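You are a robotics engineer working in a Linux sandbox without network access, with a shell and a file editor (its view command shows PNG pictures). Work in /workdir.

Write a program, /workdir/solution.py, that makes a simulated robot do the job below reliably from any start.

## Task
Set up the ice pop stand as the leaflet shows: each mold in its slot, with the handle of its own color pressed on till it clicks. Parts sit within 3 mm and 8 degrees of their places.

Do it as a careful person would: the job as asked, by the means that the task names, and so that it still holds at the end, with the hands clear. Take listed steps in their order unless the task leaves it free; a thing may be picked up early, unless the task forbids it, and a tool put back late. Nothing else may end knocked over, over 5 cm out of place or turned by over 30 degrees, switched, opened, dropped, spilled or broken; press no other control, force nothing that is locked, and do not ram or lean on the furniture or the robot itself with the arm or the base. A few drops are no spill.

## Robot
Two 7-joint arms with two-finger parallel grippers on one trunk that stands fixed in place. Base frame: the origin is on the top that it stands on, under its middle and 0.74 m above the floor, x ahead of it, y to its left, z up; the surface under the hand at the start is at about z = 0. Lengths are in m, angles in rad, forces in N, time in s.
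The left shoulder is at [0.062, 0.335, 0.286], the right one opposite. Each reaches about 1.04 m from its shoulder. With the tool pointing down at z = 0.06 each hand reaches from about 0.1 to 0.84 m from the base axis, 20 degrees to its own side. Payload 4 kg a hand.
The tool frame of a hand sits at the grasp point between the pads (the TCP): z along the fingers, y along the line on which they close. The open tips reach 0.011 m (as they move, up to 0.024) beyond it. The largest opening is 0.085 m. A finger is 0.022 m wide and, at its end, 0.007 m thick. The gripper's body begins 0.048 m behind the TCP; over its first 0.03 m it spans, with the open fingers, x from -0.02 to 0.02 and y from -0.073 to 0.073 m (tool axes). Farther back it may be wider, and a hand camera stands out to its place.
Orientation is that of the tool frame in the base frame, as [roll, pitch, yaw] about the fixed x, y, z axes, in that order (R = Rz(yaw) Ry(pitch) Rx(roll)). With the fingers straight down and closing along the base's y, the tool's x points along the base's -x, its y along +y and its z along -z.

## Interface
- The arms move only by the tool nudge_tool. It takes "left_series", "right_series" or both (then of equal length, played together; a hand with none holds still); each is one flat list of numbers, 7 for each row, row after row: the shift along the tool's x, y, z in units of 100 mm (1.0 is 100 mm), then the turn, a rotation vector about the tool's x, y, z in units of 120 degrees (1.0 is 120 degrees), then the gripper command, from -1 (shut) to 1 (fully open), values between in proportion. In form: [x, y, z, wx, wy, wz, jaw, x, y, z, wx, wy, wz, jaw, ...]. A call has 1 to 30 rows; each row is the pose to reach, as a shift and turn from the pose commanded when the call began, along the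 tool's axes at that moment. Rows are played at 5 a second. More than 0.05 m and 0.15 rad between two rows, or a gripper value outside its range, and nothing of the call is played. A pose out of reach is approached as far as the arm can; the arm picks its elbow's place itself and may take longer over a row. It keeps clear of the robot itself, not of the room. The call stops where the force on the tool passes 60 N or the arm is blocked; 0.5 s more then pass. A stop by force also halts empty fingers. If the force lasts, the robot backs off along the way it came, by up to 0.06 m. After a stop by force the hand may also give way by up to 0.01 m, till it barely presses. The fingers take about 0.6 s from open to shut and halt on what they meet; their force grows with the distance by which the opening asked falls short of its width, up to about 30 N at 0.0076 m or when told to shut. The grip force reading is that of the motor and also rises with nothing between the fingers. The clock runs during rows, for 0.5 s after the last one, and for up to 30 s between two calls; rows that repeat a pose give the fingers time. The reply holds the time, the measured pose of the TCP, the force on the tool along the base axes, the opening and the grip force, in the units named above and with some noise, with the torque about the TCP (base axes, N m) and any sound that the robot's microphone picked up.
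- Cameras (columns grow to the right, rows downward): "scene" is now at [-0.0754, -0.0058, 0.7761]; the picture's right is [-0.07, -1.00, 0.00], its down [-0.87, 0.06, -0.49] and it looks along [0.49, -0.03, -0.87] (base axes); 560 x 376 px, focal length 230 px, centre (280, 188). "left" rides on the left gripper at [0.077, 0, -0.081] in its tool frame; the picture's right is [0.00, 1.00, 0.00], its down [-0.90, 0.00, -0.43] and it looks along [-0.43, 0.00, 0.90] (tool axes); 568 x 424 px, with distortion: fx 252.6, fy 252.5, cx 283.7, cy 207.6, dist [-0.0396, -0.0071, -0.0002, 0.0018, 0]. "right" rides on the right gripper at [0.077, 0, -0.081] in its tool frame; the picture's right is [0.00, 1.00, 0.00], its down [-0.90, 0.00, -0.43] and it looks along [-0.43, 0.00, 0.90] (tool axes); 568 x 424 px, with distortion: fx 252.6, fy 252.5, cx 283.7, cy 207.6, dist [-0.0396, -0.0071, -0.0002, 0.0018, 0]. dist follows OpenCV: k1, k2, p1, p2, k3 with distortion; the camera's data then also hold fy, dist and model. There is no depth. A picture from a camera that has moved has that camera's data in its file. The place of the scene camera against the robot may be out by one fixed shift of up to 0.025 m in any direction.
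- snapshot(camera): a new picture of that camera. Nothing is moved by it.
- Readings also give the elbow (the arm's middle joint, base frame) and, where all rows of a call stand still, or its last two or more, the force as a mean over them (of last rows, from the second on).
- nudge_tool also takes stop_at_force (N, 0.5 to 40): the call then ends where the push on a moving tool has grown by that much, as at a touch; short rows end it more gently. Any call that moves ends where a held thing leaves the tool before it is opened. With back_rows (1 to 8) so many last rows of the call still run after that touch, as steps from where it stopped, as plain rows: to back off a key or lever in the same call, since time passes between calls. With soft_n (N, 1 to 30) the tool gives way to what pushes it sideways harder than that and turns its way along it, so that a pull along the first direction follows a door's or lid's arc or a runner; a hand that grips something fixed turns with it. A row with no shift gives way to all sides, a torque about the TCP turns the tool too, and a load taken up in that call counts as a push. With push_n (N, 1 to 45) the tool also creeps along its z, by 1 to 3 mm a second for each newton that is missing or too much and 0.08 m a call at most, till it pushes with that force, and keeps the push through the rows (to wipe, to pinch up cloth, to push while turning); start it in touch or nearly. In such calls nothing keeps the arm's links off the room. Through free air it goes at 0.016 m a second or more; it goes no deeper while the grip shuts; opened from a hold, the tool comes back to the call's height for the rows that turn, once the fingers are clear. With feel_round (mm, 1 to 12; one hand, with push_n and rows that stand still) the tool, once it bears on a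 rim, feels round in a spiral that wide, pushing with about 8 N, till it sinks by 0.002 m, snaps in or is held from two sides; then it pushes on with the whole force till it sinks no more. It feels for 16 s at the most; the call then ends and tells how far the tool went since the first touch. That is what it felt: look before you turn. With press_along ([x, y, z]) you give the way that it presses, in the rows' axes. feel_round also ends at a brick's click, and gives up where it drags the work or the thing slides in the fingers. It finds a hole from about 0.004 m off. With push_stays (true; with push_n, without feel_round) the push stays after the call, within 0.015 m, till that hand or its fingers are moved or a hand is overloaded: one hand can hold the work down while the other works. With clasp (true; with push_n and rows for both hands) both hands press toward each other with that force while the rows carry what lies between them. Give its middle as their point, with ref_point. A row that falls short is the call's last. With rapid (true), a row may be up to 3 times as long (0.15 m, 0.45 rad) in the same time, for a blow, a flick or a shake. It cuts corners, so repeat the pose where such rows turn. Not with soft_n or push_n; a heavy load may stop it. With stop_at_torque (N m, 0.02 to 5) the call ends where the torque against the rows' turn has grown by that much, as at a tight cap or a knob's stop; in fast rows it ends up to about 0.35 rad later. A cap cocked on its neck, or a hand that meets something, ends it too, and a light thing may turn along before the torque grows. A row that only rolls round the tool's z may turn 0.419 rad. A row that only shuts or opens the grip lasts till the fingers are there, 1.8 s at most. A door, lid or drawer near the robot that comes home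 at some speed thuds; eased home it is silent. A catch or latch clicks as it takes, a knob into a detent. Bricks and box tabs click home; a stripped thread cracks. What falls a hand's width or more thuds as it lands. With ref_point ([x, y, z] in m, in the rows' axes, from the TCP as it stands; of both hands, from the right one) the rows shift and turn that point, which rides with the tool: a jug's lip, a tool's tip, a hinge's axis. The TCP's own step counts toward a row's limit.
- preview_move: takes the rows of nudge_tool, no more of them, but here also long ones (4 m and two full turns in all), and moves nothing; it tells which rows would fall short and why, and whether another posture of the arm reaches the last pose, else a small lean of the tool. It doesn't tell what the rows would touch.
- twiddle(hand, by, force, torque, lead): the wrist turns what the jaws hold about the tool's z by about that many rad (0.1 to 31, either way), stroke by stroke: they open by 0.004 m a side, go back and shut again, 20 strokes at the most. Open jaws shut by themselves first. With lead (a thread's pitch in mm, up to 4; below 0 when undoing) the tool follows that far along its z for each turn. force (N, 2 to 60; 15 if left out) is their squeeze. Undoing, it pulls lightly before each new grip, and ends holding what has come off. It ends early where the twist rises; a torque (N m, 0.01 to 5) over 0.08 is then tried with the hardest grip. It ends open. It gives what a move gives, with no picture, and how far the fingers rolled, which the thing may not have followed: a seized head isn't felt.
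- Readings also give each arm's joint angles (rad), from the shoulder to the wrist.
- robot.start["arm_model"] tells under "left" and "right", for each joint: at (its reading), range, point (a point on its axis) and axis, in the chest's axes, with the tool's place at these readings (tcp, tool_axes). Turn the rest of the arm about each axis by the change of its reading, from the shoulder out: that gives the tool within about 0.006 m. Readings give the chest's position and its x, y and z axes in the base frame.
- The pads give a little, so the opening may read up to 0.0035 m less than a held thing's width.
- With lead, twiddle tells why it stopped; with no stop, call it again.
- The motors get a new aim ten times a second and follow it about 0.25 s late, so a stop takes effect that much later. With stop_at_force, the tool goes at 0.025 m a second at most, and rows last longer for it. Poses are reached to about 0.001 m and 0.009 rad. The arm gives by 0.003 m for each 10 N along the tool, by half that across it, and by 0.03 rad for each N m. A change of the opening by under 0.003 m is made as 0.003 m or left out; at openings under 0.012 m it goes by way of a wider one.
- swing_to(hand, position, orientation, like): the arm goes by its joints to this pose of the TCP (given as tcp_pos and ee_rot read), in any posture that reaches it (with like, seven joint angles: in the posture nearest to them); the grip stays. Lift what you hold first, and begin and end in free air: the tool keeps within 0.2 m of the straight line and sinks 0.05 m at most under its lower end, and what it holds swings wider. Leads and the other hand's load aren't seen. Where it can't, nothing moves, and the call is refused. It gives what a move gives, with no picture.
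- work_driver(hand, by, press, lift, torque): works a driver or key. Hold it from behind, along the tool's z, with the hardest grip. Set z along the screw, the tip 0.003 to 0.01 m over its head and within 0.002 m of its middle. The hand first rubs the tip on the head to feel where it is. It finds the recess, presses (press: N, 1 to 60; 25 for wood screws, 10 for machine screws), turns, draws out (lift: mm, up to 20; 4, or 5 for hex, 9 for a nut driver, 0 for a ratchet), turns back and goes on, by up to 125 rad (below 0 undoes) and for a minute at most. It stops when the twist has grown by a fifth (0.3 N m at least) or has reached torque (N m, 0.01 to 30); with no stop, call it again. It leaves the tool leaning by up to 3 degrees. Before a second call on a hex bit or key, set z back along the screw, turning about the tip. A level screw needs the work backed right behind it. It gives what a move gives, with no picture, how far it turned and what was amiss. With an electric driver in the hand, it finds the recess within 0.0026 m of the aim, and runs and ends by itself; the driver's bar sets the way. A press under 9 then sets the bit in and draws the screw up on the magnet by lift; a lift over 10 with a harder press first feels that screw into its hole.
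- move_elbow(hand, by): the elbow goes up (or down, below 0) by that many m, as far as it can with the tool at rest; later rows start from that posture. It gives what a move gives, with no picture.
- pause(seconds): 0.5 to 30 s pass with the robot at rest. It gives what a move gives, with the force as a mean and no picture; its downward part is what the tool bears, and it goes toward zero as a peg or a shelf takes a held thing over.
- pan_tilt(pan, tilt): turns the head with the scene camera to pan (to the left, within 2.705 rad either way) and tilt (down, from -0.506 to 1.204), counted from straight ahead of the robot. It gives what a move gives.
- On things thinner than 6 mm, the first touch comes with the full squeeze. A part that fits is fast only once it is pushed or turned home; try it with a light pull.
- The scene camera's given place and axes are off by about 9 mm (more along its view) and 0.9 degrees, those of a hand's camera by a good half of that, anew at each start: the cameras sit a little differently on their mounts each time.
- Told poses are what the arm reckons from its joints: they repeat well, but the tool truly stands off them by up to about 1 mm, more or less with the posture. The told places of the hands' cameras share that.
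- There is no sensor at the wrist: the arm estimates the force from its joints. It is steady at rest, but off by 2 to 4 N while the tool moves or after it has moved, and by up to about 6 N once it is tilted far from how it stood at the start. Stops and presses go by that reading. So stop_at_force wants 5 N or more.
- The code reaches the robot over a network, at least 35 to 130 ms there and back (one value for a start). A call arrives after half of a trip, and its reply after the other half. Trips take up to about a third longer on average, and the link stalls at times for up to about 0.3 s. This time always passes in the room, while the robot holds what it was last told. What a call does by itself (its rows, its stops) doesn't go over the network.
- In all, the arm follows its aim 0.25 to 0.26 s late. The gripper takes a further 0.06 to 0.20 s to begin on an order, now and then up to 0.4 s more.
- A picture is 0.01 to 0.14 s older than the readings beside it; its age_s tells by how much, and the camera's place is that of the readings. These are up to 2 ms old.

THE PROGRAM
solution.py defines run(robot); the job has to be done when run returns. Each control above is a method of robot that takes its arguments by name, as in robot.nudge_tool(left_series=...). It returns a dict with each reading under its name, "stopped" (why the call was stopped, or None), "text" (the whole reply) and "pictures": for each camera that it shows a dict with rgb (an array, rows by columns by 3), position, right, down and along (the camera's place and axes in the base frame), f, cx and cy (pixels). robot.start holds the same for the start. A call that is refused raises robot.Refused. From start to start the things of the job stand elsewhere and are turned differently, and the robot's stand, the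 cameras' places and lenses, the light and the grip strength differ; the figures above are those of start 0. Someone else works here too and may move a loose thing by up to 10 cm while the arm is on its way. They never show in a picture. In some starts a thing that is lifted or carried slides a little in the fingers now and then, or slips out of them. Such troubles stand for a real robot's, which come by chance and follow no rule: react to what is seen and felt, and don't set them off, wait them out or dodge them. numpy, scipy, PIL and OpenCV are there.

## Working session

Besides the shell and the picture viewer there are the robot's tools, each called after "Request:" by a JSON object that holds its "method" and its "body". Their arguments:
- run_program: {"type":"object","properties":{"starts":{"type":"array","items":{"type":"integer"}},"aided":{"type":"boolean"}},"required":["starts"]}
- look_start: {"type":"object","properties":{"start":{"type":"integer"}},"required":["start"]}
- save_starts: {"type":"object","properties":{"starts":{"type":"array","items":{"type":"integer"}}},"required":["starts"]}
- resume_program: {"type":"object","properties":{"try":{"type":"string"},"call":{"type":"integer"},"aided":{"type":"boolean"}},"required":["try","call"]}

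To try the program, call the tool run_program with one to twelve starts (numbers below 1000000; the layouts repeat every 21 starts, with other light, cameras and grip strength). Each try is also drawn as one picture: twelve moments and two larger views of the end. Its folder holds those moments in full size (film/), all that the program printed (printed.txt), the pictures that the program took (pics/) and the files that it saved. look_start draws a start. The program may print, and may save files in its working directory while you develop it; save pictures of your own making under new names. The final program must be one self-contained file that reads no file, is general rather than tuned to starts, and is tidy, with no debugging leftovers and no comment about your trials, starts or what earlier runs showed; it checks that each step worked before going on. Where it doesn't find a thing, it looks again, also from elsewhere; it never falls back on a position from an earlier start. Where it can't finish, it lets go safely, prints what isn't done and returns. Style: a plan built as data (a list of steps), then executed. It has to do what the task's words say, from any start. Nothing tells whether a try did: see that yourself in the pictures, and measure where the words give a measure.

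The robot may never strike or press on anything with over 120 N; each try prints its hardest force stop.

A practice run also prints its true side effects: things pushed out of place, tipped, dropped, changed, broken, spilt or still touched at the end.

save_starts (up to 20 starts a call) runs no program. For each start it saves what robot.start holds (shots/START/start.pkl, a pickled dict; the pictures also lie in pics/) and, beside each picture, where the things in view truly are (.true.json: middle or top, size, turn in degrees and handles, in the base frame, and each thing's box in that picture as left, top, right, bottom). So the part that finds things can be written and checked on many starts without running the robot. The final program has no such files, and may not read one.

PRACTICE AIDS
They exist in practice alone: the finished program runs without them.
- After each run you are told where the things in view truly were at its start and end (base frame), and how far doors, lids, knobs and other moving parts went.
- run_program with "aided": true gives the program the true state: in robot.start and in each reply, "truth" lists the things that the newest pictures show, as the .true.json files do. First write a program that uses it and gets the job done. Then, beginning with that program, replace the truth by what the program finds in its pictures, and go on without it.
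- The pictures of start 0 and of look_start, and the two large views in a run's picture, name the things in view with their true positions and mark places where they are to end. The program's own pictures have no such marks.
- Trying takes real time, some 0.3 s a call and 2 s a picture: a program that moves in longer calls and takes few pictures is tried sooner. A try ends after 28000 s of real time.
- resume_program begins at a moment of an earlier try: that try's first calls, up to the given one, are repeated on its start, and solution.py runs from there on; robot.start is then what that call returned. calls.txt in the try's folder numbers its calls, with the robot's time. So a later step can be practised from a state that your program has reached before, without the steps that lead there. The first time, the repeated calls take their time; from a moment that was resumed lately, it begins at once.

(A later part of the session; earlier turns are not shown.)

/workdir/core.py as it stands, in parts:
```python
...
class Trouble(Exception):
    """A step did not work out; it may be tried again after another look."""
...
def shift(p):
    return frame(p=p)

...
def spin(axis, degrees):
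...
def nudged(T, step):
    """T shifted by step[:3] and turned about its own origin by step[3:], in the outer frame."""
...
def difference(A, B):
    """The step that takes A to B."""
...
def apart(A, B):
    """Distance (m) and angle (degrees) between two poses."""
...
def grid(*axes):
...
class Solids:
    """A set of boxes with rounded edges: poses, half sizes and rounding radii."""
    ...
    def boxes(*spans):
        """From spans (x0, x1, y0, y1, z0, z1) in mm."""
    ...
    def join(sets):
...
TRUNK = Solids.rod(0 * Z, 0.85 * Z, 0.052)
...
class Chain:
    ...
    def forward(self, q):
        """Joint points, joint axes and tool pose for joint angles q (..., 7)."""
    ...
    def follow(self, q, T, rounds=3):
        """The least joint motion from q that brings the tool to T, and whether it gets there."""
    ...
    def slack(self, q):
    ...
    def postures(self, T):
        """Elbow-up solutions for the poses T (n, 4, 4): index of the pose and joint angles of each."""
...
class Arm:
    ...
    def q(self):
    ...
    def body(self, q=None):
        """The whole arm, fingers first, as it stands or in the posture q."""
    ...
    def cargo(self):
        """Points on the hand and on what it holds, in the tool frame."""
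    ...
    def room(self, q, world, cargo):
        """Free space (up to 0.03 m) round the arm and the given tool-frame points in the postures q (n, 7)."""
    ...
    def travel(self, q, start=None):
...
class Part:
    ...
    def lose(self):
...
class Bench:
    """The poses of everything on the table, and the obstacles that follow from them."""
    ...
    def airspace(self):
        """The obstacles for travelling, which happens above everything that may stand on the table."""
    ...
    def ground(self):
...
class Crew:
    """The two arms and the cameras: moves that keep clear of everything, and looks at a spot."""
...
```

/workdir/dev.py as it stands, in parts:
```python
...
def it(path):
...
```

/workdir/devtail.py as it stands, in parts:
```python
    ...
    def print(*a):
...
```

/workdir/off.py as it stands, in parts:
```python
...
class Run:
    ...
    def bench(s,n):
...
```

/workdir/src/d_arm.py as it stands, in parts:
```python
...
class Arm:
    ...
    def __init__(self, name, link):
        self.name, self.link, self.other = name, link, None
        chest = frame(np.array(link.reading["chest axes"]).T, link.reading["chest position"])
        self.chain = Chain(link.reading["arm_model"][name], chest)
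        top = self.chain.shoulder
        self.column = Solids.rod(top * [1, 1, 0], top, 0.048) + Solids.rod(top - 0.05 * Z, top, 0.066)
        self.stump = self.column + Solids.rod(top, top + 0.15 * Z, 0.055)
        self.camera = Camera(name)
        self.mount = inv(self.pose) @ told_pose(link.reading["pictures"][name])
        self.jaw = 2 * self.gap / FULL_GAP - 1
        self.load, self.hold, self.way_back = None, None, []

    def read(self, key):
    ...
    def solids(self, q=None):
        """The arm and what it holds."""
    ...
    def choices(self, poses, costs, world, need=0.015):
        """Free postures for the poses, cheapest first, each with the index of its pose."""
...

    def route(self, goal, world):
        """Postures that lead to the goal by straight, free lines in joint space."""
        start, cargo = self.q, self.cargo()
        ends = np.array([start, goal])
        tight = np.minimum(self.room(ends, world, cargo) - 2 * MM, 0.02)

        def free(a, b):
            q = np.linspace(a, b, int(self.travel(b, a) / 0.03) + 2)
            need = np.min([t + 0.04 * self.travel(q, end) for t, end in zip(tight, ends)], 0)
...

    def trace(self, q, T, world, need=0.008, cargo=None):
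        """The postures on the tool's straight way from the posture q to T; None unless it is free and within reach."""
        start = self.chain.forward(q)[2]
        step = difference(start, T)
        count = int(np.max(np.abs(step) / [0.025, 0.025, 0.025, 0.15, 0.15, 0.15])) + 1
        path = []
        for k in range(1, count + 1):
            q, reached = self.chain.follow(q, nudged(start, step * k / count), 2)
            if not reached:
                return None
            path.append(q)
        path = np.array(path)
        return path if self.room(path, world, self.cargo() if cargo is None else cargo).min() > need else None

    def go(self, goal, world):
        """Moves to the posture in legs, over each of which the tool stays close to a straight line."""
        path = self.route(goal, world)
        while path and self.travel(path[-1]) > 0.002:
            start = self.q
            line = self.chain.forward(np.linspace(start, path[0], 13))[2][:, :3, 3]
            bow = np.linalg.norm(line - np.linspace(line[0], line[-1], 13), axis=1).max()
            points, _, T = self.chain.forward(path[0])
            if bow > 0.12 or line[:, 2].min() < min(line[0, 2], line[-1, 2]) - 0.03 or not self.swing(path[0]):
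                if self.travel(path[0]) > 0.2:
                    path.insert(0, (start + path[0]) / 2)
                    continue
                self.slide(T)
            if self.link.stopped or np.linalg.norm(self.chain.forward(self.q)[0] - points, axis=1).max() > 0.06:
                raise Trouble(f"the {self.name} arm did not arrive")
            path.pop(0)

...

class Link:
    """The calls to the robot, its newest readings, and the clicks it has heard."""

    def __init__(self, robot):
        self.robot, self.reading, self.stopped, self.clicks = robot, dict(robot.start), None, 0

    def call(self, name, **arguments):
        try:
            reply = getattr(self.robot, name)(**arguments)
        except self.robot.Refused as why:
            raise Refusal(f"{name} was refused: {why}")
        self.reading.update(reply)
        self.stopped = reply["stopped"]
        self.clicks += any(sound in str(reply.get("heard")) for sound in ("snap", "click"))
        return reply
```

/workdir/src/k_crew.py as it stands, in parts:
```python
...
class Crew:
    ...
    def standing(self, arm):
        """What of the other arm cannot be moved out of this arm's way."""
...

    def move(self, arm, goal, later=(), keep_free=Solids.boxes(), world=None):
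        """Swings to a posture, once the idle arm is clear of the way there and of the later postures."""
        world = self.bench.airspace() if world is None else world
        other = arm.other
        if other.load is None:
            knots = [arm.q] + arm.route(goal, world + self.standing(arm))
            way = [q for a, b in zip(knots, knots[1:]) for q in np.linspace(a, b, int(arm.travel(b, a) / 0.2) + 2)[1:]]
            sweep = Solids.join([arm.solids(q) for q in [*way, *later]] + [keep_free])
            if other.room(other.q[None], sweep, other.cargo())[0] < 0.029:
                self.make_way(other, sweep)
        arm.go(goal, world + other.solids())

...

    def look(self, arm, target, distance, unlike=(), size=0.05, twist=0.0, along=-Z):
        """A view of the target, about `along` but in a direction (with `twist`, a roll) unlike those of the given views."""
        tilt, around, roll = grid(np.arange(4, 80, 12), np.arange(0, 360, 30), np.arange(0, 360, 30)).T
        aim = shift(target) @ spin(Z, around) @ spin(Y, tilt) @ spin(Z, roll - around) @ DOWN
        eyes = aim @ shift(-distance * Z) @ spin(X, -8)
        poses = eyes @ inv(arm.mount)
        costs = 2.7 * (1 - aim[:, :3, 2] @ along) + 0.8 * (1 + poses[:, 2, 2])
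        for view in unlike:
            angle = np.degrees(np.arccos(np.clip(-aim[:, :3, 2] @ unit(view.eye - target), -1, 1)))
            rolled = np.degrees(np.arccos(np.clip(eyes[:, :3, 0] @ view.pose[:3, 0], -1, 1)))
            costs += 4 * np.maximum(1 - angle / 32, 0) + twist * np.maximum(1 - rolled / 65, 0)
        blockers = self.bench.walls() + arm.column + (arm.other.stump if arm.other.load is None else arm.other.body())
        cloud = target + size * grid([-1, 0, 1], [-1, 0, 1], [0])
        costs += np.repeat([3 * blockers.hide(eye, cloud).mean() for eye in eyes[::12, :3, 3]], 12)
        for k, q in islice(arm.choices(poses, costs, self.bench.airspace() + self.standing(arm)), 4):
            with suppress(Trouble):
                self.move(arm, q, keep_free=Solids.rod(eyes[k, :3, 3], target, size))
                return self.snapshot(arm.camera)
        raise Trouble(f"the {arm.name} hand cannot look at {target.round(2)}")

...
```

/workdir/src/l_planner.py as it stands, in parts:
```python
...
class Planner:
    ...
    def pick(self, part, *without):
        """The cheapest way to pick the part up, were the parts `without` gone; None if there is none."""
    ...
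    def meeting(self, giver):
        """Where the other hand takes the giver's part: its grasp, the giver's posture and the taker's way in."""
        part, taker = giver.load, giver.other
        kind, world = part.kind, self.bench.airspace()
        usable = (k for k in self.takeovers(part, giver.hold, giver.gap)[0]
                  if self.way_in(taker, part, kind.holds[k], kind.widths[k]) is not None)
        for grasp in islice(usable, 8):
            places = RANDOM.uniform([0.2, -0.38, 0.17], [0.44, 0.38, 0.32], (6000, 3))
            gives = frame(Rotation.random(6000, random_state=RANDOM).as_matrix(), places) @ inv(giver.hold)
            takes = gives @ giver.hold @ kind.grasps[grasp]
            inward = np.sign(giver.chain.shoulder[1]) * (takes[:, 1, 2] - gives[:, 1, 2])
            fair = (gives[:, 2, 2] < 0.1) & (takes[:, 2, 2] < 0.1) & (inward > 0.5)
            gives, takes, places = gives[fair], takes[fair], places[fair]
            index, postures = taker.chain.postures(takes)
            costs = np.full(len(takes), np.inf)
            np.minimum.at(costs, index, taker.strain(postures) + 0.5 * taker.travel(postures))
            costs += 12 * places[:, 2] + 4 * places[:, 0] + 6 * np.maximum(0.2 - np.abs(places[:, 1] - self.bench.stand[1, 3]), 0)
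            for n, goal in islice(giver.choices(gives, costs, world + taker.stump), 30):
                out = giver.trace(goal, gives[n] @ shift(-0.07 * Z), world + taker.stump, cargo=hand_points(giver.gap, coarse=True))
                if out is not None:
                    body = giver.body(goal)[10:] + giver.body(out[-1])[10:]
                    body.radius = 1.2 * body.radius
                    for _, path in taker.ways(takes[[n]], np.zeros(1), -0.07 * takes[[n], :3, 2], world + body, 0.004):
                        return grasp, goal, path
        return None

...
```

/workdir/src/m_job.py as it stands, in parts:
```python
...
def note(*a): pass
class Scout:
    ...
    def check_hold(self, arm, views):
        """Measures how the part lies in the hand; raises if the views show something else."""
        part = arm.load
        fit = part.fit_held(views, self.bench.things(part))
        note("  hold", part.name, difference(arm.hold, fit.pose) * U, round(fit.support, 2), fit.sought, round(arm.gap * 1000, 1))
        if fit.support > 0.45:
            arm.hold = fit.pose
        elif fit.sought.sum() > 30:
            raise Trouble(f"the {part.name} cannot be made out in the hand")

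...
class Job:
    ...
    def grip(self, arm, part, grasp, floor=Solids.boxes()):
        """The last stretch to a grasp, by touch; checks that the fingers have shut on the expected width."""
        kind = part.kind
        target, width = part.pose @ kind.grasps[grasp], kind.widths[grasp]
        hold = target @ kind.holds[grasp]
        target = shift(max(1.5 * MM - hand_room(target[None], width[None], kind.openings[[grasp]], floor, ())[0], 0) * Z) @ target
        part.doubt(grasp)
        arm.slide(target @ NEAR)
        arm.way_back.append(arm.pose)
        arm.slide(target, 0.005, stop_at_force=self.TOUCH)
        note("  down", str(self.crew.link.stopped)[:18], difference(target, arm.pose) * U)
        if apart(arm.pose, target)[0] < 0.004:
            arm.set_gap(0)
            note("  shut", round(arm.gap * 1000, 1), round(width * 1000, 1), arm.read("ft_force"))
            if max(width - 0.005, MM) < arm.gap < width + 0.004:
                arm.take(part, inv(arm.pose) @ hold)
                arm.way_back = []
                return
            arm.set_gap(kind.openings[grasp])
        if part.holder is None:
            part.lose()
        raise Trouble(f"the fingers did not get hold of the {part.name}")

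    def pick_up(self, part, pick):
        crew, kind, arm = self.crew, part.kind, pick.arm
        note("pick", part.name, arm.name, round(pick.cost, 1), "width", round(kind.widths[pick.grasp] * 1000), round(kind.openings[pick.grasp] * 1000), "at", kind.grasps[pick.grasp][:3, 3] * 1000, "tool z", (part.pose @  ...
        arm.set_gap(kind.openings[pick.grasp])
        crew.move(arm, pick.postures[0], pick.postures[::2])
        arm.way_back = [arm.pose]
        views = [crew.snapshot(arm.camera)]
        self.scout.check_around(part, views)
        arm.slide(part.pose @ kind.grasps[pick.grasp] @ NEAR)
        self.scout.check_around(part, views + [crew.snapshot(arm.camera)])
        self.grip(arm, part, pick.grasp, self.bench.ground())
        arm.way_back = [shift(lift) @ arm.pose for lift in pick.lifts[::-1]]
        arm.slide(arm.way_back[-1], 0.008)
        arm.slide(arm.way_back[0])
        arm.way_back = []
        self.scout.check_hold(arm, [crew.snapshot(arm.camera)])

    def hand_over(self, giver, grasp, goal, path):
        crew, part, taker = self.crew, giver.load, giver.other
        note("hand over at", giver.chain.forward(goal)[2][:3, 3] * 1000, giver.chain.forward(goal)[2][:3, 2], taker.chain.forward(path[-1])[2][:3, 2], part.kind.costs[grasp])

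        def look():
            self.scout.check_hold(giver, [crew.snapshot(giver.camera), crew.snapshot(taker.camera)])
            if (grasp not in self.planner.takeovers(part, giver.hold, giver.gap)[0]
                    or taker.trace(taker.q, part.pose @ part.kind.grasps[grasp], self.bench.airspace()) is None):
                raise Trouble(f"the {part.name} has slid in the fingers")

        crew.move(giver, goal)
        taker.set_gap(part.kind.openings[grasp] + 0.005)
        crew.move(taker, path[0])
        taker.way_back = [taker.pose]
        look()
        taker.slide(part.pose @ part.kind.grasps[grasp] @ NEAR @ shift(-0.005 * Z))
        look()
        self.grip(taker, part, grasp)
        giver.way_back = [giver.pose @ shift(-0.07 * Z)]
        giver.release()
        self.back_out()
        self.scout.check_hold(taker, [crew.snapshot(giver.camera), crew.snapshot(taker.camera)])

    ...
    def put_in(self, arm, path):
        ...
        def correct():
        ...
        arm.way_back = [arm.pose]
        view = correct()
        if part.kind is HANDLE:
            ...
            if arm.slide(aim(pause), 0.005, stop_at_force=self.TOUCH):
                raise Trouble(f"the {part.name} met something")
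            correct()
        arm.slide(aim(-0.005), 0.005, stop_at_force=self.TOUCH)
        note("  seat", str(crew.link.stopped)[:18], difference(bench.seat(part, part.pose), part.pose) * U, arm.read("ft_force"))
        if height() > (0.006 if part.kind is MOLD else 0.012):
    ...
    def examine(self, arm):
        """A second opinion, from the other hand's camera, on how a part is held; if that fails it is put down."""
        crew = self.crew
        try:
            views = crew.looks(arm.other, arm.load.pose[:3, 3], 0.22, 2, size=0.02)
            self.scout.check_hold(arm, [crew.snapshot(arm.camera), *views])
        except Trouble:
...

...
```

Request:
{"method": "resume_program", "body": {"try": "011_start1", "call": 47, "aided": true}}

```text
start 1: the program ran to its end; ended at 152 s after 30 calls; force stops 0; side effects: none; picture: runs/012_start1/film.png
truly, at the start (base frame, m): ice pop mold middle [0.372, 0.46, 0.045], turned -90.0 degrees; ice pop mold middle [0.288, 0.46, 0.045], turned -90.0 degrees; ice pop mold middle [0.372, 0.284, 0.045], turned -90.0 degrees; ice pop mold middle [0.178, 0.313, 0.041], turned 155.0 degrees; ice pop mold middle [0.339, 0.353, 0.045], turned -88.0 degrees; ice pop handle middle [0.379, -0.216, 0.055], turned -88.0 degrees; ice pop handle middle [0.268, -0.361, 0.019], turned 1.0 degrees; ice pop handle middle [0.294, -0.265, 0.022], turned -137.0 degrees; ice pop handle middle [0.391, -0.335, 0.023], turned 164.0 degrees; ice pop handle middle [0.329, -0.107, 0.023], turned -12.0 degrees; ice pop handle middle [0.132, -0.134, 0.019], turned 41.0 degrees; leaflet middle [0.577, 0.137, 0.133], turned -81.0 degrees; parts tray middle [0.337, -0.217, 0.018], turned -88.0 degrees; parts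 tray middle [0.33, 0.372, 0.007], turned -90.0 degrees; ice pop stand middle [0.315, 0.087, 0.024], turned -90.0 degrees
truly, at the end (base frame, m): ice pop mold middle [0.372, 0.46, 0.045], turned -90.0 degrees; ice pop mold middle [0.288, 0.46, 0.045], turned -90.0 degrees; ice pop mold middle [0.372, 0.284, 0.045], turned -90.0 degrees; ice pop mold middle [0.178, 0.313, 0.041], turned 155.0 degrees; ice pop mold middle [0.339, 0.353, 0.045], turned -88.0 degrees; ice pop handle middle [0.379, -0.216, 0.055], turned -88.0 degrees; ice pop handle middle [0.268, -0.361, 0.019], turned 1.0 degrees; ice pop handle middle [0.294, -0.265, 0.022], turned -137.0 degrees; ice pop handle middle [0.391, -0.335, 0.023], turned 164.0 degrees; ice pop handle middle [0.329, -0.107, 0.023], turned -12.0 degrees; ice pop handle middle [0.132, -0.134, 0.019], turned 41.0 degrees; parts tray middle [0.33, 0.372, 0.007], turned -90.0 degrees; parts tray middle [0.337, -0.217, 0.018], turned -88.0 degrees; ice pop stand middle [0.315, 0.087, 0.024], turned -90.0 degrees; leaflet middle [0.577, 0.137, 0.133], turned -81.0 degrees
left 25.6 39.0
21.6 25.6 20.2 None 109.4
0 25.6 37.5 None 110.8
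22.6 25.6 20.2 None 111.9
0 25.6 37.7 None 113.1
23.6 25.6 18.5 None 114.8
0 25.6 38.2 None 116.0
24.1 25.6 3.6 None 117.7
0 25.6 34.6 None 119.2
24.6 25.6 1.0 None 120.9
0 25.6 33.9 None 122.3
25.0 25.6 1.4 None 124.0
0 25.6 34.1 None 125.7
25.3 25.6 0.5 None 127.4
0 25.6 34.0 None 128.8
25.6 25.9 0.0 None 130.5
0 25.6 38.3 None 131.8
37.6 38.1 0.1 None 133.2
24.6 25.6 1.2 None 134.8
37.6 37.1 0.1 None 136.2
23.6 25.6 17.5 None 137.6
37.6 37.1 0.0 None 139.2
23.6 23.0 0.1 None 141.7
0 0.0 28.6 None 143.1
23.6 24.0 0.0 None 144.5
37.6 38.1 0.0 None 145.9
24.6 25.0 0.1 None 147.2
0 0.0 30.4 None 148.7
24.6 25.0 0.2 None 150.2
37.6 38.1 0.1 None 151.6
```

```bash
cd /workdir && cat > exp_gentle.py <<'E'
import sys; sys.path.insert(0,'/workdir')
import dev, numpy as np
from itertools import islice
RUN,AT,UPTO,UNDER='011_start3',162,163,1.2
def run(robot):
    log=[c for c in islice(dev.it(f'/workdir/runs/{RUN}/calls.pkl'),400) if isinstance(c[2],dict)]
    hand='left' if 'left_series' in log[AT][1] else 'right'
    jaw=2*(robot.start[hand+'_finger_gap']*1000-UNDER)/85.2-1
    def show(r):
        if 'clock' not in r: return
        p=np.array(r[hand+'_tcp_pos']); T=sorted([o for o in r['truth'] if 'mold' in o['name']],key=lambda o:np.linalg.norm(o['centre']-p))
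        print(r['clock'],p,r[hand+'_finger_gap'],r[hand+'_grasp_force'],r['stopped'],r.get('heard'),[(o['centre'],o['tilt']) for o in T[:1]])
    show(robot.nudge_tool(**{hand+'_series':[0,0,0,0,0,0,jaw]*3}))
    for name,a,_,_ in log[AT+1:UPTO+1]:
        a=dict(a)
        if hand+'_series' in a:
            s=np.array(a[hand+'_series']).reshape(-1,7); s[:,6]=jaw; a[hand+'_series']=s.ravel().tolist()
        show(getattr(robot,name)(**a))
    show(robot.pause(seconds=1))
E
cp exp_gentle.py solution.py; sed -i "s/'011_start3',162,163,1.2/'011_start3',198,205,1.2/" solution.py
```

```text
(no output)
```

Request:
{"method": "resume_program", "body": {"try": "011_start3", "call": 198, "aided": true}}

```text
start 3: the program ran to its end; ended at 365 s after 9 calls; force stops 0; side effects: pops mold green is still touched; picture: runs/013_start3/film.png
truly, at the start (base frame, m): ice pop mold middle [0.372, 0.46, 0.045], turned -90.0 degrees; ice pop mold middle [0.169, 0.378, 0.041], turned -94.0 degrees; ice pop mold middle [0.332, 0.281, 0.045], turned 90.0 degrees; ice pop mold middle [0.279, 0.408, 0.045], turned -176.0 degrees; ice pop mold middle [0.165, 0.285, 0.041], turned 176.0 degrees; ice pop mold middle [0.372, 0.372, 0.045], turned -90.0 degrees; ice pop handle middle [0.372, -0.198, 0.055], turned -90.0 degrees; ice pop handle middle [0.257, -0.358, 0.019], turned -60.0 degrees; ice pop handle middle [0.221, -0.199, 0.014], turned 109.0 degrees; ice pop handle middle [0.308, -0.212, 0.023], turned 124.0 degrees; ice pop handle middle [0.351, -0.135, 0.023], turned 11.0 degrees; ice pop handle middle [0.212, -0.118, 0.019], turned 175.0 degrees; leaflet middle [0.576, 0.07, 0.133], turned -82.0 degrees; parts tray middle [0.33, -0.198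, 0.018], turned -90.0 degrees; parts tray middle [0.33, 0.372, 0.007], turned -90.0 degrees; ice pop stand middle [0.315, 0.087, 0.024], turned -90.0 degrees
truly, at the end (base frame, m): ice pop mold middle [0.345, 0.16, 0.049], turned -90.0 degrees; ice pop mold middle [0.346, 0.088, 0.049], turned 90.0 degrees; ice pop mold middle [0.346, 0.015, 0.049], turned 90.0 degrees; ice pop mold middle [0.268, 0.385, 0.204], turned -7.0 degrees; ice pop mold middle [0.284, 0.088, 0.049], turned -90.0 degrees; ice pop mold middle [0.284, 0.015, 0.049], turned -91.0 degrees; ice pop handle middle [0.372, -0.198, 0.055], turned -90.0 degrees; ice pop handle middle [0.257, -0.358, 0.019], turned -60.0 degrees; ice pop handle middle [0.221, -0.199, 0.014], turned 109.0 degrees; ice pop handle middle [0.308, -0.212, 0.023], turned 124.0 degrees; ice pop handle middle [0.351, -0.135, 0.023], turned 11.0 degrees; ice pop handle middle [0.212, -0.118, 0.019], turned 175.0 degrees; parts tray middle [0.33, 0.372, 0.007], turned -90.0 degrees; ice pop stand middle [0.315, 0.087, 0.024], turned -90.0 degrees; parts tray middle [0.33, -0.198, 0.018], turned -90.0 degrees
354.2 [0.2202 0.3966 0.2019] 0.0255 3.6 None None [([0.2, 0.362, 0.187], 70)]
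355.5 [0.2202 0.3961 0.2021] 0.0255 3.3 None None [([0.2, 0.361, 0.187], 70)]
356.9 [0.2202 0.3961 0.2021] 0.0255 3.3 None None [([0.2, 0.361, 0.187], 70)]
359.1 [0.2202 0.396  0.2021] 0.0255 3.4 None None [([0.2, 0.361, 0.187], 70)]
361.2 [0.2202 0.396  0.2021] 0.0255 2.9 None None [([0.2, 0.361, 0.187], 70)]
363.7 [0.2749 0.3964 0.2445] 0.0255 3.2 None None [([0.268, 0.385, 0.204], 20)]
365.2 [0.275  0.3966 0.2444] 0.0255 3.1 None None [([0.268, 0.385, 0.204], 20)]
```

```bash
cd /workdir && cat > t22.py <<'E'
"""Clearances between the arms at refused swings."""
import sys,dev
from core import *
np.set_printoptions(precision=3,suppress=True,linewidth=200)
for run in sys.argv[1:]:
    log=dev.it(f'runs/{run}/calls.pkl')
    class R: start=next(log)[2]
    crew=Crew(R,Bench()); n=0; shown=0
    for name,a,r,t in log:
        if isinstance(r,dict): crew.link.reading.update(r); n+=1; continue
        if name!='swing_to': print(run,n,name,r); continue
        arm=getattr(crew,a['hand']); q=np.linspace(arm.q,a['like'],9)
        big=arm.other.body(); big.radius=big.radius+0.04
        print(run,n,a['hand'],r[:30],'other',(arm.room(q,big,arm.cargo())+0.04)[::2],'trunk',arm.room(q,TRUNK,arm.cargo())[::4],'z',arm.chain.forward(q)[2][::2,2,3],'slack',arm.chain.slack(q)[::8], 'travel',round(arm.travel(q[-1]),2))
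        shown+=1
        if n>1516: break
E
python3 t22.py 010_start1 010_start3 010_start4 011_start1 011_start4 011_start14 011_start3 | cut -c1-250
```

```text
010_start4 265 right it found no way there; nothing other [0.07 0.07 0.07 0.07 0.07] trunk [0.03 0.03 0.03] z [0.175 0.18  0.193 0.218 0.256] slack [0.405 0.747] travel 0.74
010_start4 265 right it found no way there; nothing other [0.07 0.07 0.07 0.07 0.07] trunk [0.03 0.03 0.03] z [0.175 0.18  0.193 0.218 0.256] slack [0.405 0.747] travel 0.74
010_start4 265 right it found no way there; nothing other [0.07 0.07 0.07 0.07 0.07] trunk [0.03 0.03 0.03] z [0.175 0.18  0.193 0.218 0.256] slack [0.405 0.747] travel 0.74
010_start4 265 right it found no way there; nothing other [0.07 0.07 0.07 0.07 0.07] trunk [0.03 0.03 0.03] z [0.175 0.18  0.193 0.218 0.256] slack [0.405 0.747] travel 0.74
010_start4 265 right it found no way there; nothing other [0.07 0.07 0.07 0.07 0.07] trunk [0.03 0.03 0.03] z [0.175 0.18  0.193 0.218 0.256] slack [0.405 0.747] travel 0.74
011_start14 280 right it found no way there; nothing other [0.07 0.07 0.07 0.07 0.07] trunk [0.018 0.03  0.021] z [0.18  0.195 0.217 0.244 0.279] slack [0.363 0.877] travel 0.53
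011_start14 281 right it found no way there; nothing other [0.07 0.07 0.07 0.07 0.07] trunk [0.03  0.03  0.021] z [0.217 0.23  0.245 0.261 0.279] slack [0.623 0.877] travel 0.26
011_start14 282 right it found no way there; nothing other [0.07 0.07 0.07 0.07 0.07] trunk [0.03  0.029 0.021] z [0.244 0.252 0.261 0.27  0.279] slack [0.747 0.877] travel 0.13
011_start3 569 left it found no way there; nothing other [ 0.069  0.027 -0.014 -0.034 -0.064] trunk [0.03  0.03  0.029] z [0.177 0.17  0.166 0.167 0.173] slack [1.072 0.743] travel 0.5
011_start3 569 left it found no way there; nothing other [ 0.069  0.048  0.027  0.006 -0.014] trunk [0.03 0.03 0.03] z [0.177 0.173 0.17  0.167 0.166] slack [1.072 0.908] travel 0.25
011_start3 570 left it found no way there; nothing other [ 0.028  0.017  0.006 -0.004 -0.014] trunk [0.03 0.03 0.03] z [0.17  0.169 0.168 0.167 0.166] slack [0.995 0.908] travel 0.13
011_start3 571 right it found no way there; nothing other [-0.013 -0.001  0.033  0.07   0.07 ] trunk [0.03 0.03 0.03] z [0.4   0.402 0.399 0.391 0.379] slack [0.37 0.15] travel 0.55
011_start3 571 right it found no way there; nothing other [-0.013 -0.006 -0.001  0.008  0.033] trunk [0.03 0.03 0.03] z [0.4   0.401 0.402 0.401 0.399] slack [0.37 0.26] travel 0.28
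011_start3 950 left it found no way there; nothing other [ 0.069  0.027 -0.013 -0.033 -0.063] trunk [0.03  0.03  0.029] z [0.177 0.17  0.167 0.167 0.173] slack [1.077 0.743] travel 0.51
011_start3 950 left it found no way there; nothing other [ 0.069  0.048  0.027  0.006 -0.013] trunk [0.03 0.03 0.03] z [0.177 0.173 0.17  0.168 0.167] slack [1.077 0.91 ] travel 0.25
011_start3 951 left it found no way there; nothing other [ 0.026  0.016  0.006 -0.004 -0.013] trunk [0.03 0.03 0.03] z [0.17  0.169 0.168 0.167 0.167] slack [0.995 0.91 ] travel 0.13
011_start3 1247 right it found no way there; nothing other [0.07 0.07 0.07 0.07 0.07] trunk [0.03 0.03 0.03] z [0.383 0.447 0.515 0.586 0.657] slack [1.014 0.15 ] travel 0.85
011_start3 1343 right it found no way there; nothing other [0.045 0.067 0.037 0.07  0.07 ] trunk [0.03 0.03 0.03] z [0.425 0.544 0.609 0.633 0.622] slack [0.768 0.624] travel 1.94
011_start3 1344 right it found no way there; nothing other [0.037 0.055 0.07  0.07  0.07 ] trunk [0.03 0.03 0.03] z [0.609 0.627 0.634 0.633 0.622] slack [0.697 0.624] travel 0.97
011_start3 1513 left it found no way there; nothing other [ 0.07   0.07   0.026 -0.044 -0.064] trunk [0.03  0.03  0.029] z [0.171 0.156 0.15  0.155 0.173] slack [1.059 0.743] travel 0.74
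011_start3 1514 left it found no way there; nothing other [ 0.026 -0.009 -0.044 -0.057 -0.064] trunk [0.03  0.03  0.029] z [0.149 0.15  0.155 0.162 0.173] slack [0.9   0.743] travel 0.37
011_start3 1514 left it found no way there; nothing other [ 0.026  0.009 -0.009 -0.026 -0.044] trunk [0.03 0.03 0.03] z [0.149 0.149 0.15  0.152 0.155] slack [0.9   0.822] travel 0.19
011_start3 1515 left it found no way there; nothing other [-0.    -0.029 -0.057 -0.062 -0.064] trunk [0.03  0.03  0.029] z [0.152 0.154 0.158 0.165 0.173] slack [0.852 0.743] travel 0.3
011_start3 1515 left it found no way there; nothing other [-0.    -0.014 -0.029 -0.043 -0.057] trunk [0.03 0.03 0.03] z [0.152 0.153 0.154 0.156 0.158] slack [0.852 0.798] travel 0.15
011_start3 1516 left it found no way there; nothing other [-0.    -0.029 -0.057 -0.062 -0.064] trunk [0.03  0.03  0.029] z [0.151 0.154 0.158 0.165 0.173] slack [0.85  0.743] travel 0.3
011_start3 1516 left it found no way there; nothing other [-0.    -0.015 -0.029 -0.043 -0.057] trunk [0.03 0.03 0.03] z [0.151 0.152 0.154 0.156 0.158] slack [0.85  0.797] travel 0.15
011_start3 1517 left it found no way there; nothing other [-0.    -0.029 -0.057 -0.062 -0.064] trunk [0.03  0.03  0.029] z [0.151 0.154 0.158 0.165 0.173] slack [0.85  0.743] travel 0.3
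```

```bash
cd /workdir && cat > solution.py <<'E'
def run(robot):
    s=robot.start; hand='left'
    w=s[hand+'_finger_gap']*1000
    def call(g,dz=0,n=3,**k):
        jaw=max(2*g/85.2-1,-1)
        r=robot.nudge_tool(**{hand+'_series':sum(([0,0,dz*(i+1)/n/100,0,0,0,jaw] for i in range(n)),[])},**k)
        import numpy as np
        p=np.array(r[hand+'_tcp_pos']); o=min(r['truth'],key=lambda o:np.linalg.norm(o['centre']-p))
        print(round(g,1),dz,k,round(r[hand+'_finger_gap']*1000,2),r[hand+'_grasp_force'],r[hand+'_ft_force'],p[2],o['centre'],str(r['stopped'])[:30])
    for d in (1.2,0.6):
        call(w-d)
        call(w-d,-20,4)
        call(w-d,28,8,stop_at_force=8)
        call(w-d,-10,4)
        call(w-d,16,8,stop_at_force=15)
        call(w-d,-10,4)
        call(0)
    call(w+12)
E
```

```text
(no output)
```

Request:
{"method": "resume_program", "body": {"try": "011_start1", "call": 47, "aided": true}}

```text
start 1: the program ran to its end; ended at 133 s after 15 calls; force stops 0; side effects: none; picture: runs/014_start1/film.png
truly, at the start (base frame, m): ice pop mold middle [0.372, 0.46, 0.045], turned -90.0 degrees; ice pop mold middle [0.288, 0.46, 0.045], turned -90.0 degrees; ice pop mold middle [0.372, 0.284, 0.045], turned -90.0 degrees; ice pop mold middle [0.178, 0.313, 0.041], turned 155.0 degrees; ice pop mold middle [0.339, 0.353, 0.045], turned -88.0 degrees; ice pop handle middle [0.379, -0.216, 0.055], turned -88.0 degrees; ice pop handle middle [0.268, -0.361, 0.019], turned 1.0 degrees; ice pop handle middle [0.294, -0.265, 0.022], turned -137.0 degrees; ice pop handle middle [0.391, -0.335, 0.023], turned 164.0 degrees; ice pop handle middle [0.329, -0.107, 0.023], turned -12.0 degrees; ice pop handle middle [0.132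, -0.134, 0.019], turned 41.0 degrees; leaflet middle [0.577, 0.137, 0.133], turned -81.0 degrees; parts tray middle [0.337, -0.217, 0.018], turned -88.0 degrees; parts tray middle [0.33, 0.372, 0.007], turned -90.0 degrees; ice pop stand middle [0.315, 0.087, 0.024], turned -90.0 degrees
truly, at the end (base frame, m): ice pop mold middle [0.372, 0.46, 0.045], turned -90.0 degrees; ice pop mold middle [0.288, 0.46, 0.045], turned -90.0 degrees; ice pop mold middle [0.372, 0.284, 0.045], turned -90.0 degrees; ice pop mold middle [0.178, 0.313, 0.041], turned 155.0 degrees; ice pop mold middle [0.137, 0.474, 0.041], turned 36.0 degrees; ice pop mold middle [0.339, 0.353, 0.045], turned -88.0 degrees; ice pop handle middle [0.379, -0.216, 0.055], turned -88.0 degrees; ice pop handle middle [0.268, -0.361, 0.019], turned 1.0 degrees; ice pop handle middle [0.294, -0.265, 0.022], turned -137.0 degrees; ice pop handle middle [0.391, -0.335, 0.023], turned 164.0 degrees; ice pop handle middle [0.329, -0.107, 0.023], turned -12.0 degrees; ice pop handle middle [0.132, -0.134, 0.019], turned 41.0 degrees; parts tray middle [0.33, 0.372, 0.007], turned -90.0 degrees; ice pop stand middle [0.315, 0.087, 0.024], turned -90.0 degrees; parts tray middle [0.337, -0.217, 0.018], turned -88.0 degrees; leaflet middle [0.577, 0.137, 0.133], turned -81.0 degrees
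24.4 0 {} 25.6 3.5 [-0.3, -0.5, 1.0] 0.0883 [0.372, 0.284, 0.045] None
24.4 -20 {} 25.6 3.3 [0.2, -1.5, 0.8] 0.1084 [0.372, 0.284, 0.065] None
24.4 28 {'stop_at_force': 8} 34.6 0.0 [1.0, -0.7, 1.1] 0.0804 [0.372, 0.284, 0.045] None
24.4 -10 {} 25.3 2.8 [0.0, -0.5, -0.2] 0.0902 [0.373, 0.284, 0.055] None
24.4 16 {'stop_at_force': 15} 25.3 2.5 [-0.4, -0.5, 5.0] 0.0752 [0.372, 0.284, 0.045] None
24.4 -10 {} 25.3 2.6 [0.0, -2.2, -0.1] 0.0847 [0.372, 0.284, 0.055] None
0 0 {} 25.3 34.9 [0.0, -2.2, 0.0] 0.0845 [0.372, 0.284, 0.054] None
25.0 0 {} 25.3 1.1 [0.1, -2.2, 0.1] 0.0845 [0.372, 0.284, 0.045] None
25.0 -20 {} 25.3 1.1 [-0.3, -1.3, -0.3] 0.1047 [0.373, 0.285, 0.065] None
25.0 28 {'stop_at_force': 8} 25.3 0.8 [-1.1, -0.7, 1.9] 0.0771 [0.372, 0.285, 0.045] None
25.0 -10 {} 25.3 1.0 [-0.4, -1.6, 0.4] 0.0863 [0.372, 0.285, 0.054] None
25.0 16 {'stop_at_force': 15} 25.0 0.1 [-0.3, -1.1, 2.6] 0.071 [0.372, 0.285, 0.045] None
25.0 -10 {} 25.0 0.4 [0.6, -0.1, 0.7] 0.0809 [0.373, 0.285, 0.055] None
0 0 {} 25.3 38.7 [0.6, -0.2, 0.8] 0.0808 [0.372, 0.285, 0.055] None
37.6 0 {} 37.8 0.0 [0.6, -0.1, 0.8] 0.0808 [0.373, 0.284, 0.045] None
```

```bash
cd /workdir && rm -rf src_v2 && cp -r src src_v2 && python3 - <<'E'
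import re
def sub(f,a,b):
    s=open(f).read(); assert s.count(a)==1,(f,a,s.count(a)); open(f,'w').write(s.replace(a,b))
def between(f,a,b,new):
    s=open(f).read(); i=s.index(a); j=s.index(b,i); open(f,'w').write(s[:i]+new+s[j:])
f='src/d_arm.py'
between(f,'    def route(self','    def trace(','''    def route(self, goal, world, via=()):
        """Postures that lead to the goal by straight, free lines in joint space, over `via` if that will do.

        A load is carried low and without detours as far as that can be done.
        """
        if self.room(goal[None], world, self.cargo())[0] > 0:
            for leeway in (1, 3, 50) if self.load is not None else (50,):
                path = self.connect(goal, world, leeway * np.array([0.05, 0.05, 0.025]), via)
                if path is not None:
                    return path
        raise Trouble(f"no free route for the {self.name} arm")

    def connect(self, goal, world, leeway, via):
        """A route on which the tool stays within `leeway` of the box between its two ends; None if none is found."""
        start, cargo = self.q, self.cargo()
        ends = np.array([start, goal])
        tight = np.minimum(self.room(ends, world, cargo) - 2 * MM, 0.02)
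        low, high = np.sort(self.chain.forward(ends)[2][:, :3, 3], axis=0)

        def free(a, b):
            q = np.linspace(a, b, int(self.travel(b, a) / 0.03) + 2)
            need = np.minimum(np.min([t + 0.04 * self.travel(q, end) for t, end in zip(tight, ends)], 0), 0.02)
            tcp = self.chain.forward(q)[2][:, :3, 3]
            return (((tcp > low - leeway - Z) & (tcp < high + leeway)).all()
                    and all((self.room(q[k::4], world, cargo) >= need[k::4]).all() for k in (2, 0, 1, 3) if k < len(q)))

        def shortened(path):
            if len(path) < 3:
                return path[1:]
            k = next(k for k in range(len(path) - 1, 0, -1) if k == 1 or free(path[0], path[k]))
            return [path[k]] + shortened(path[k:])

        if all(map(free, [start, *via], [*via, goal])):
            return [*via, goal]
        trees = [[[start]], [[goal]]]
        for k in range(240):
            grow, meet = trees[k % 2], trees[1 - k % 2]
            aim = start + RANDOM.random() * (goal - start) + RANDOM.normal(size=7) * (0.1 + k / 300) - [0, 0.2, 0, 0.2, 0, 0, 0]
            tool = self.chain.forward(aim)[2]
            tool[:3, 3] = np.clip(tool[:3, 3], low - leeway * [0.6, 0.6, 0], high + 0.6 * leeway)
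            aim = np.clip(self.chain.follow(aim, tool)[0], self.chain.low + 0.15, self.chain.high - 0.15)
            branch = min(grow, key=lambda b: self.travel(aim, b[-1]))
            if self.room(aim[None], world, cargo)[0] < 0.02 or not free(branch[-1], aim):
                continue
            grow.append(branch + [aim])
            for mate in sorted(meet, key=lambda b: self.travel(aim, b[-1]))[:2]:
                if free(aim, mate[-1]):
                    return shortened((grow[-1] + mate[::-1])[::1 if k % 2 == 0 else -1])
        return None

''')
between(f,'    def go(self','class Link:','''    def go(self, path):
        for q in path:
            self.swing(q)

    def swing(self, q, halvings=4):
        """Swings to the posture: in halves where the tool would stray from the straight line, by rows if refused."""
        start = self.q
        if self.travel(q) < 0.002:
            return
        line = self.chain.forward(np.linspace(start, q, 13))[2][:, :3, 3]
        bow = np.linalg.norm(line - np.linspace(line[0], line[-1], 13), axis=1).max()
        points, _, T = self.chain.forward(q)
        try:
            if bow > 0.12 or line[:, 2].min() < min(line[0, 2], line[-1, 2]) - 0.03:
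                raise Refusal
            stopped = self.command("swing_to", hand=self.name, position=T[:3, 3].tolist(), like=q.tolist(),
                                   orientation=Rotation.from_matrix(T[:3, :3]).as_euler("xyz").tolist())
        except Refusal:
            if halvings and self.travel(q) > 0.2:
                self.swing((start + q) / 2, halvings - 1)
                return self.swing(q, halvings - 1)
            stopped = self.slide(T)
        if stopped or apart(self.pose, T)[0] > 0.015 or np.linalg.norm(self.chain.forward(self.q)[0] - points, axis=1).max() > 0.06:
            raise Trouble(f"the {self.name} arm did not arrive")

    def slide(self, T, pace=0.02, **options):
        """Moves the tool straight to T, by `pace` a row; returns why it was stopped, if it was."""
        start = self.pose
        step = difference(start, T)
        count = int(max(np.linalg.norm(step[:3]) / pace, np.linalg.norm(step[3:]) / 0.1)) + 1
        for shares in np.array_split(np.arange(1, count + 1) / count, count // 30 + 1):
            rows = difference(np.eye(4), inv(self.pose) @ nudged(start, np.outer(shares, step)))
            rows = np.c_[rows / np.repeat([0.1, np.radians(120)], 3), np.full(len(rows), self.jaw)]
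            stopped = self.command("nudge_tool", **{f"{self.name}_series": rows.ravel().tolist()}, **options)
            if stopped:
                return stopped
        return None

    def command(self, name, **arguments):
        """A move, after which both hands must still hold what they held; returns why it was stopped, if it was."""
        stopped = self.link.call(name, **arguments)["stopped"]
        for arm in (self, self.other):
            if arm.load is not None and (abs(arm.gap - arm.width) > 0.5 * MM or "left the tool" in str(stopped)):
                arm.squeeze(arm.jaw > -1)
        return stopped

    def set_gap(self, gap):
        """Drives the fingers to this opening (0 shuts them with full force)."""
        self.jaw = float(np.clip(2 * gap / FULL_GAP - 1, -1, 1))
        self.link.call("nudge_tool", **{f"{self.name}_series": [0, 0, 0, 0, 0, 0, self.jaw] * 3})

    def squeeze(self, gently):
        """Renews the grip on the load, and raises if it is gone; squeezed hard, a tapered part can shoot out."""
        part = self.load
        if self.jaw > -1:
            self.set_gap(0)
        self.width = self.gap
        if self.width < MM:
            part.lose()
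            raise Trouble(f"the {part.name} slipped out of the hand")
        if gently and part.kind is MOLD:
            self.set_gap(self.width - 1.2 * MM)

    def take(self, part, hold):
        if part.holder is not None:
            part.holder.load = None
        self.load, self.hold, self.width, part.holder, part.installed = part, hold, self.gap, self, False

    def release(self):
        """Opens the fingers just enough to come clear of what they hold."""
        if self.load is not None:
            part = self.load
            part.place, part.holder, self.load = part.pose, None, None
        self.set_gap(self.gap + 0.012)


''')
sub(f,'self.load, self.hold, self.way_back = None, None, []','self.load, self.hold, self.width, self.way_back = None, None, None, []')
sub(f,'''        self.robot, self.reading, self.stopped, self.clicks = robot, dict(robot.start), None, 0

    def call(self, name, **arguments):
''','''        self.robot, self.reading, self.calls, self.clicks = robot, dict(robot.start), 0, 0

    def call(self, name, **arguments):
        self.calls += 1
''')
sub(f,'''        self.stopped = reply["stopped"]
''','')
sub(f,'its newest readings, and the clicks it has heard','its newest readings, and the count of clicks it has heard')

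f='src/k_crew.py'
between(f,'    def move(self','    def look(self','''    def move(self, arm, goal, later=(), keep_free=Solids.boxes()):
        """Swings to a posture, once the idle arm is clear of the way there and of the later postures."""
        world, other = self.bench.airspace(), arm.other
        path = arm.route(goal, world + self.standing(arm))
        if other.load is None:
            way = [q for a, b in zip([arm.q] + path, path) for q in np.linspace(a, b, int(arm.travel(b, a) / 0.15) + 2)[1:]]
            sweep = Solids.join([arm.solids(q) for q in [*way, *later]] + [keep_free])
            if other.room(other.q[None], sweep, other.cargo())[0] < 0.029:
                self.make_way(other, sweep)
            path = arm.route(goal, world + other.solids(), path[:-1])
        arm.go(path)

    def make_way(self, arm, sweep=Solids.boxes()):
        """Takes an idle arm to a resting place, outside the swept space if there is one."""
        side = np.sign(arm.chain.shoulder[1])
        x, y, z, yaw = grid([0.1, 0.22, 0.34, 0.46], [0.2, 0.32, 0.42, 0.52, 0.62], [0.3, 0.4], np.arange(0, 360, 45)).T
        poses = shift(np.c_[x, side * y, z]) @ spin(Z, yaw) @ DOWN
        world = self.bench.airspace() + arm.other.solids()
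        costs = 2 * np.abs(y - 0.45) + 2 * np.abs(x - 0.25)
        for space in (world + sweep, world):
            for _, q in islice(arm.choices(poses, costs, space, 0.029), 3):
                with suppress(Trouble):
                    return arm.go(arm.route(q, world))

''')

f='src/m_job.py'
sub(f,'''        arm.slide(target, 0.005, stop_at_force=self.TOUCH)
        note("  down", str(self.crew.link.stopped)[:18], ''','''        arm.slide(target, 0.005, stop_at_force=self.TOUCH)
        note("  down", str(self.crew.link.reading["stopped"])[:18], ''')
s=open(f).read().replace('crew.link.stopped','crew.link.reading["stopped"]'); open(f,'w').write(s)
sub(f,'''        self.grip(arm, part, pick.grasp, self.bench.ground())
        arm.way_back = [shift(lift) @ arm.pose for lift in pick.lifts[::-1]]
''','''        self.grip(arm, part, pick.grasp, self.bench.ground())
        arm.way_back = [shift(lift) @ arm.pose for lift in pick.lifts[::-1]]
        arm.squeeze(gently=True)
''')
sub(f,'''        look()
        self.grip(taker, part, grasp)
        giver.way_back = [giver.pose @ shift(-0.07 * Z)]
        giver.release()
''','''        giver.squeeze(gently=False)
        look()
        self.grip(taker, part, grasp)
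        giver.way_back = [giver.pose @ shift(-0.07 * Z)]
        giver.release()
        taker.squeeze(gently=True)
''')
sub(f,'''                raise Trouble(f"the {part.name} met something")
            correct()
''','''                raise Trouble(f"the {part.name} met something")
            arm.squeeze(gently=False)
            correct()
''')
sub(f,'''        crew = self.crew
        try:
            views''','''        crew = self.crew
        arm.squeeze(gently=True)
        try:
            views''')
sub(f,'''        elif fit.sought.sum() > 30:
            raise Trouble(f"the {part.name} cannot be made out in the hand")''','''        elif fit.sought.sum() > 30 and (fit.support < 0.25 or apart(arm.hold, fit.pose)[0] > 0.003):
            raise Trouble(f"the {part.name} cannot be made out in the hand")''')
sub('src/l_planner.py','''            costs += 12 * places[:, 2] + 4 * places[:, 0] + 6 * np.maximum(0.2 - np.abs(places[:, 1] - self.bench.stand[1, 3]), 0)
''','''            costs += 14 * places[:, 2] + 6 * np.abs(places[:, 0] - 0.27) + 8 * np.abs(np.abs(places[:, 1] - self.bench.table[1, 3]) - 0.18)
''')
sub('src/l_planner.py','''        """Where the other hand takes the giver's part: its grasp, the giver's posture and the taker's way in."""''',
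'''        """Where the other hand takes the giver's part: its grasp, the giver's posture and the taker's way in.

        That is low, beside the stand and far from the table's edges if it can be.
        """''')
E
grep -n "travel(path\|\.go(\|rest=" src/*.py
```

```text
src/k_crew.py:34:        arm.go(path)
src/k_crew.py:46:                    return arm.go(arm.route(q, world))
```

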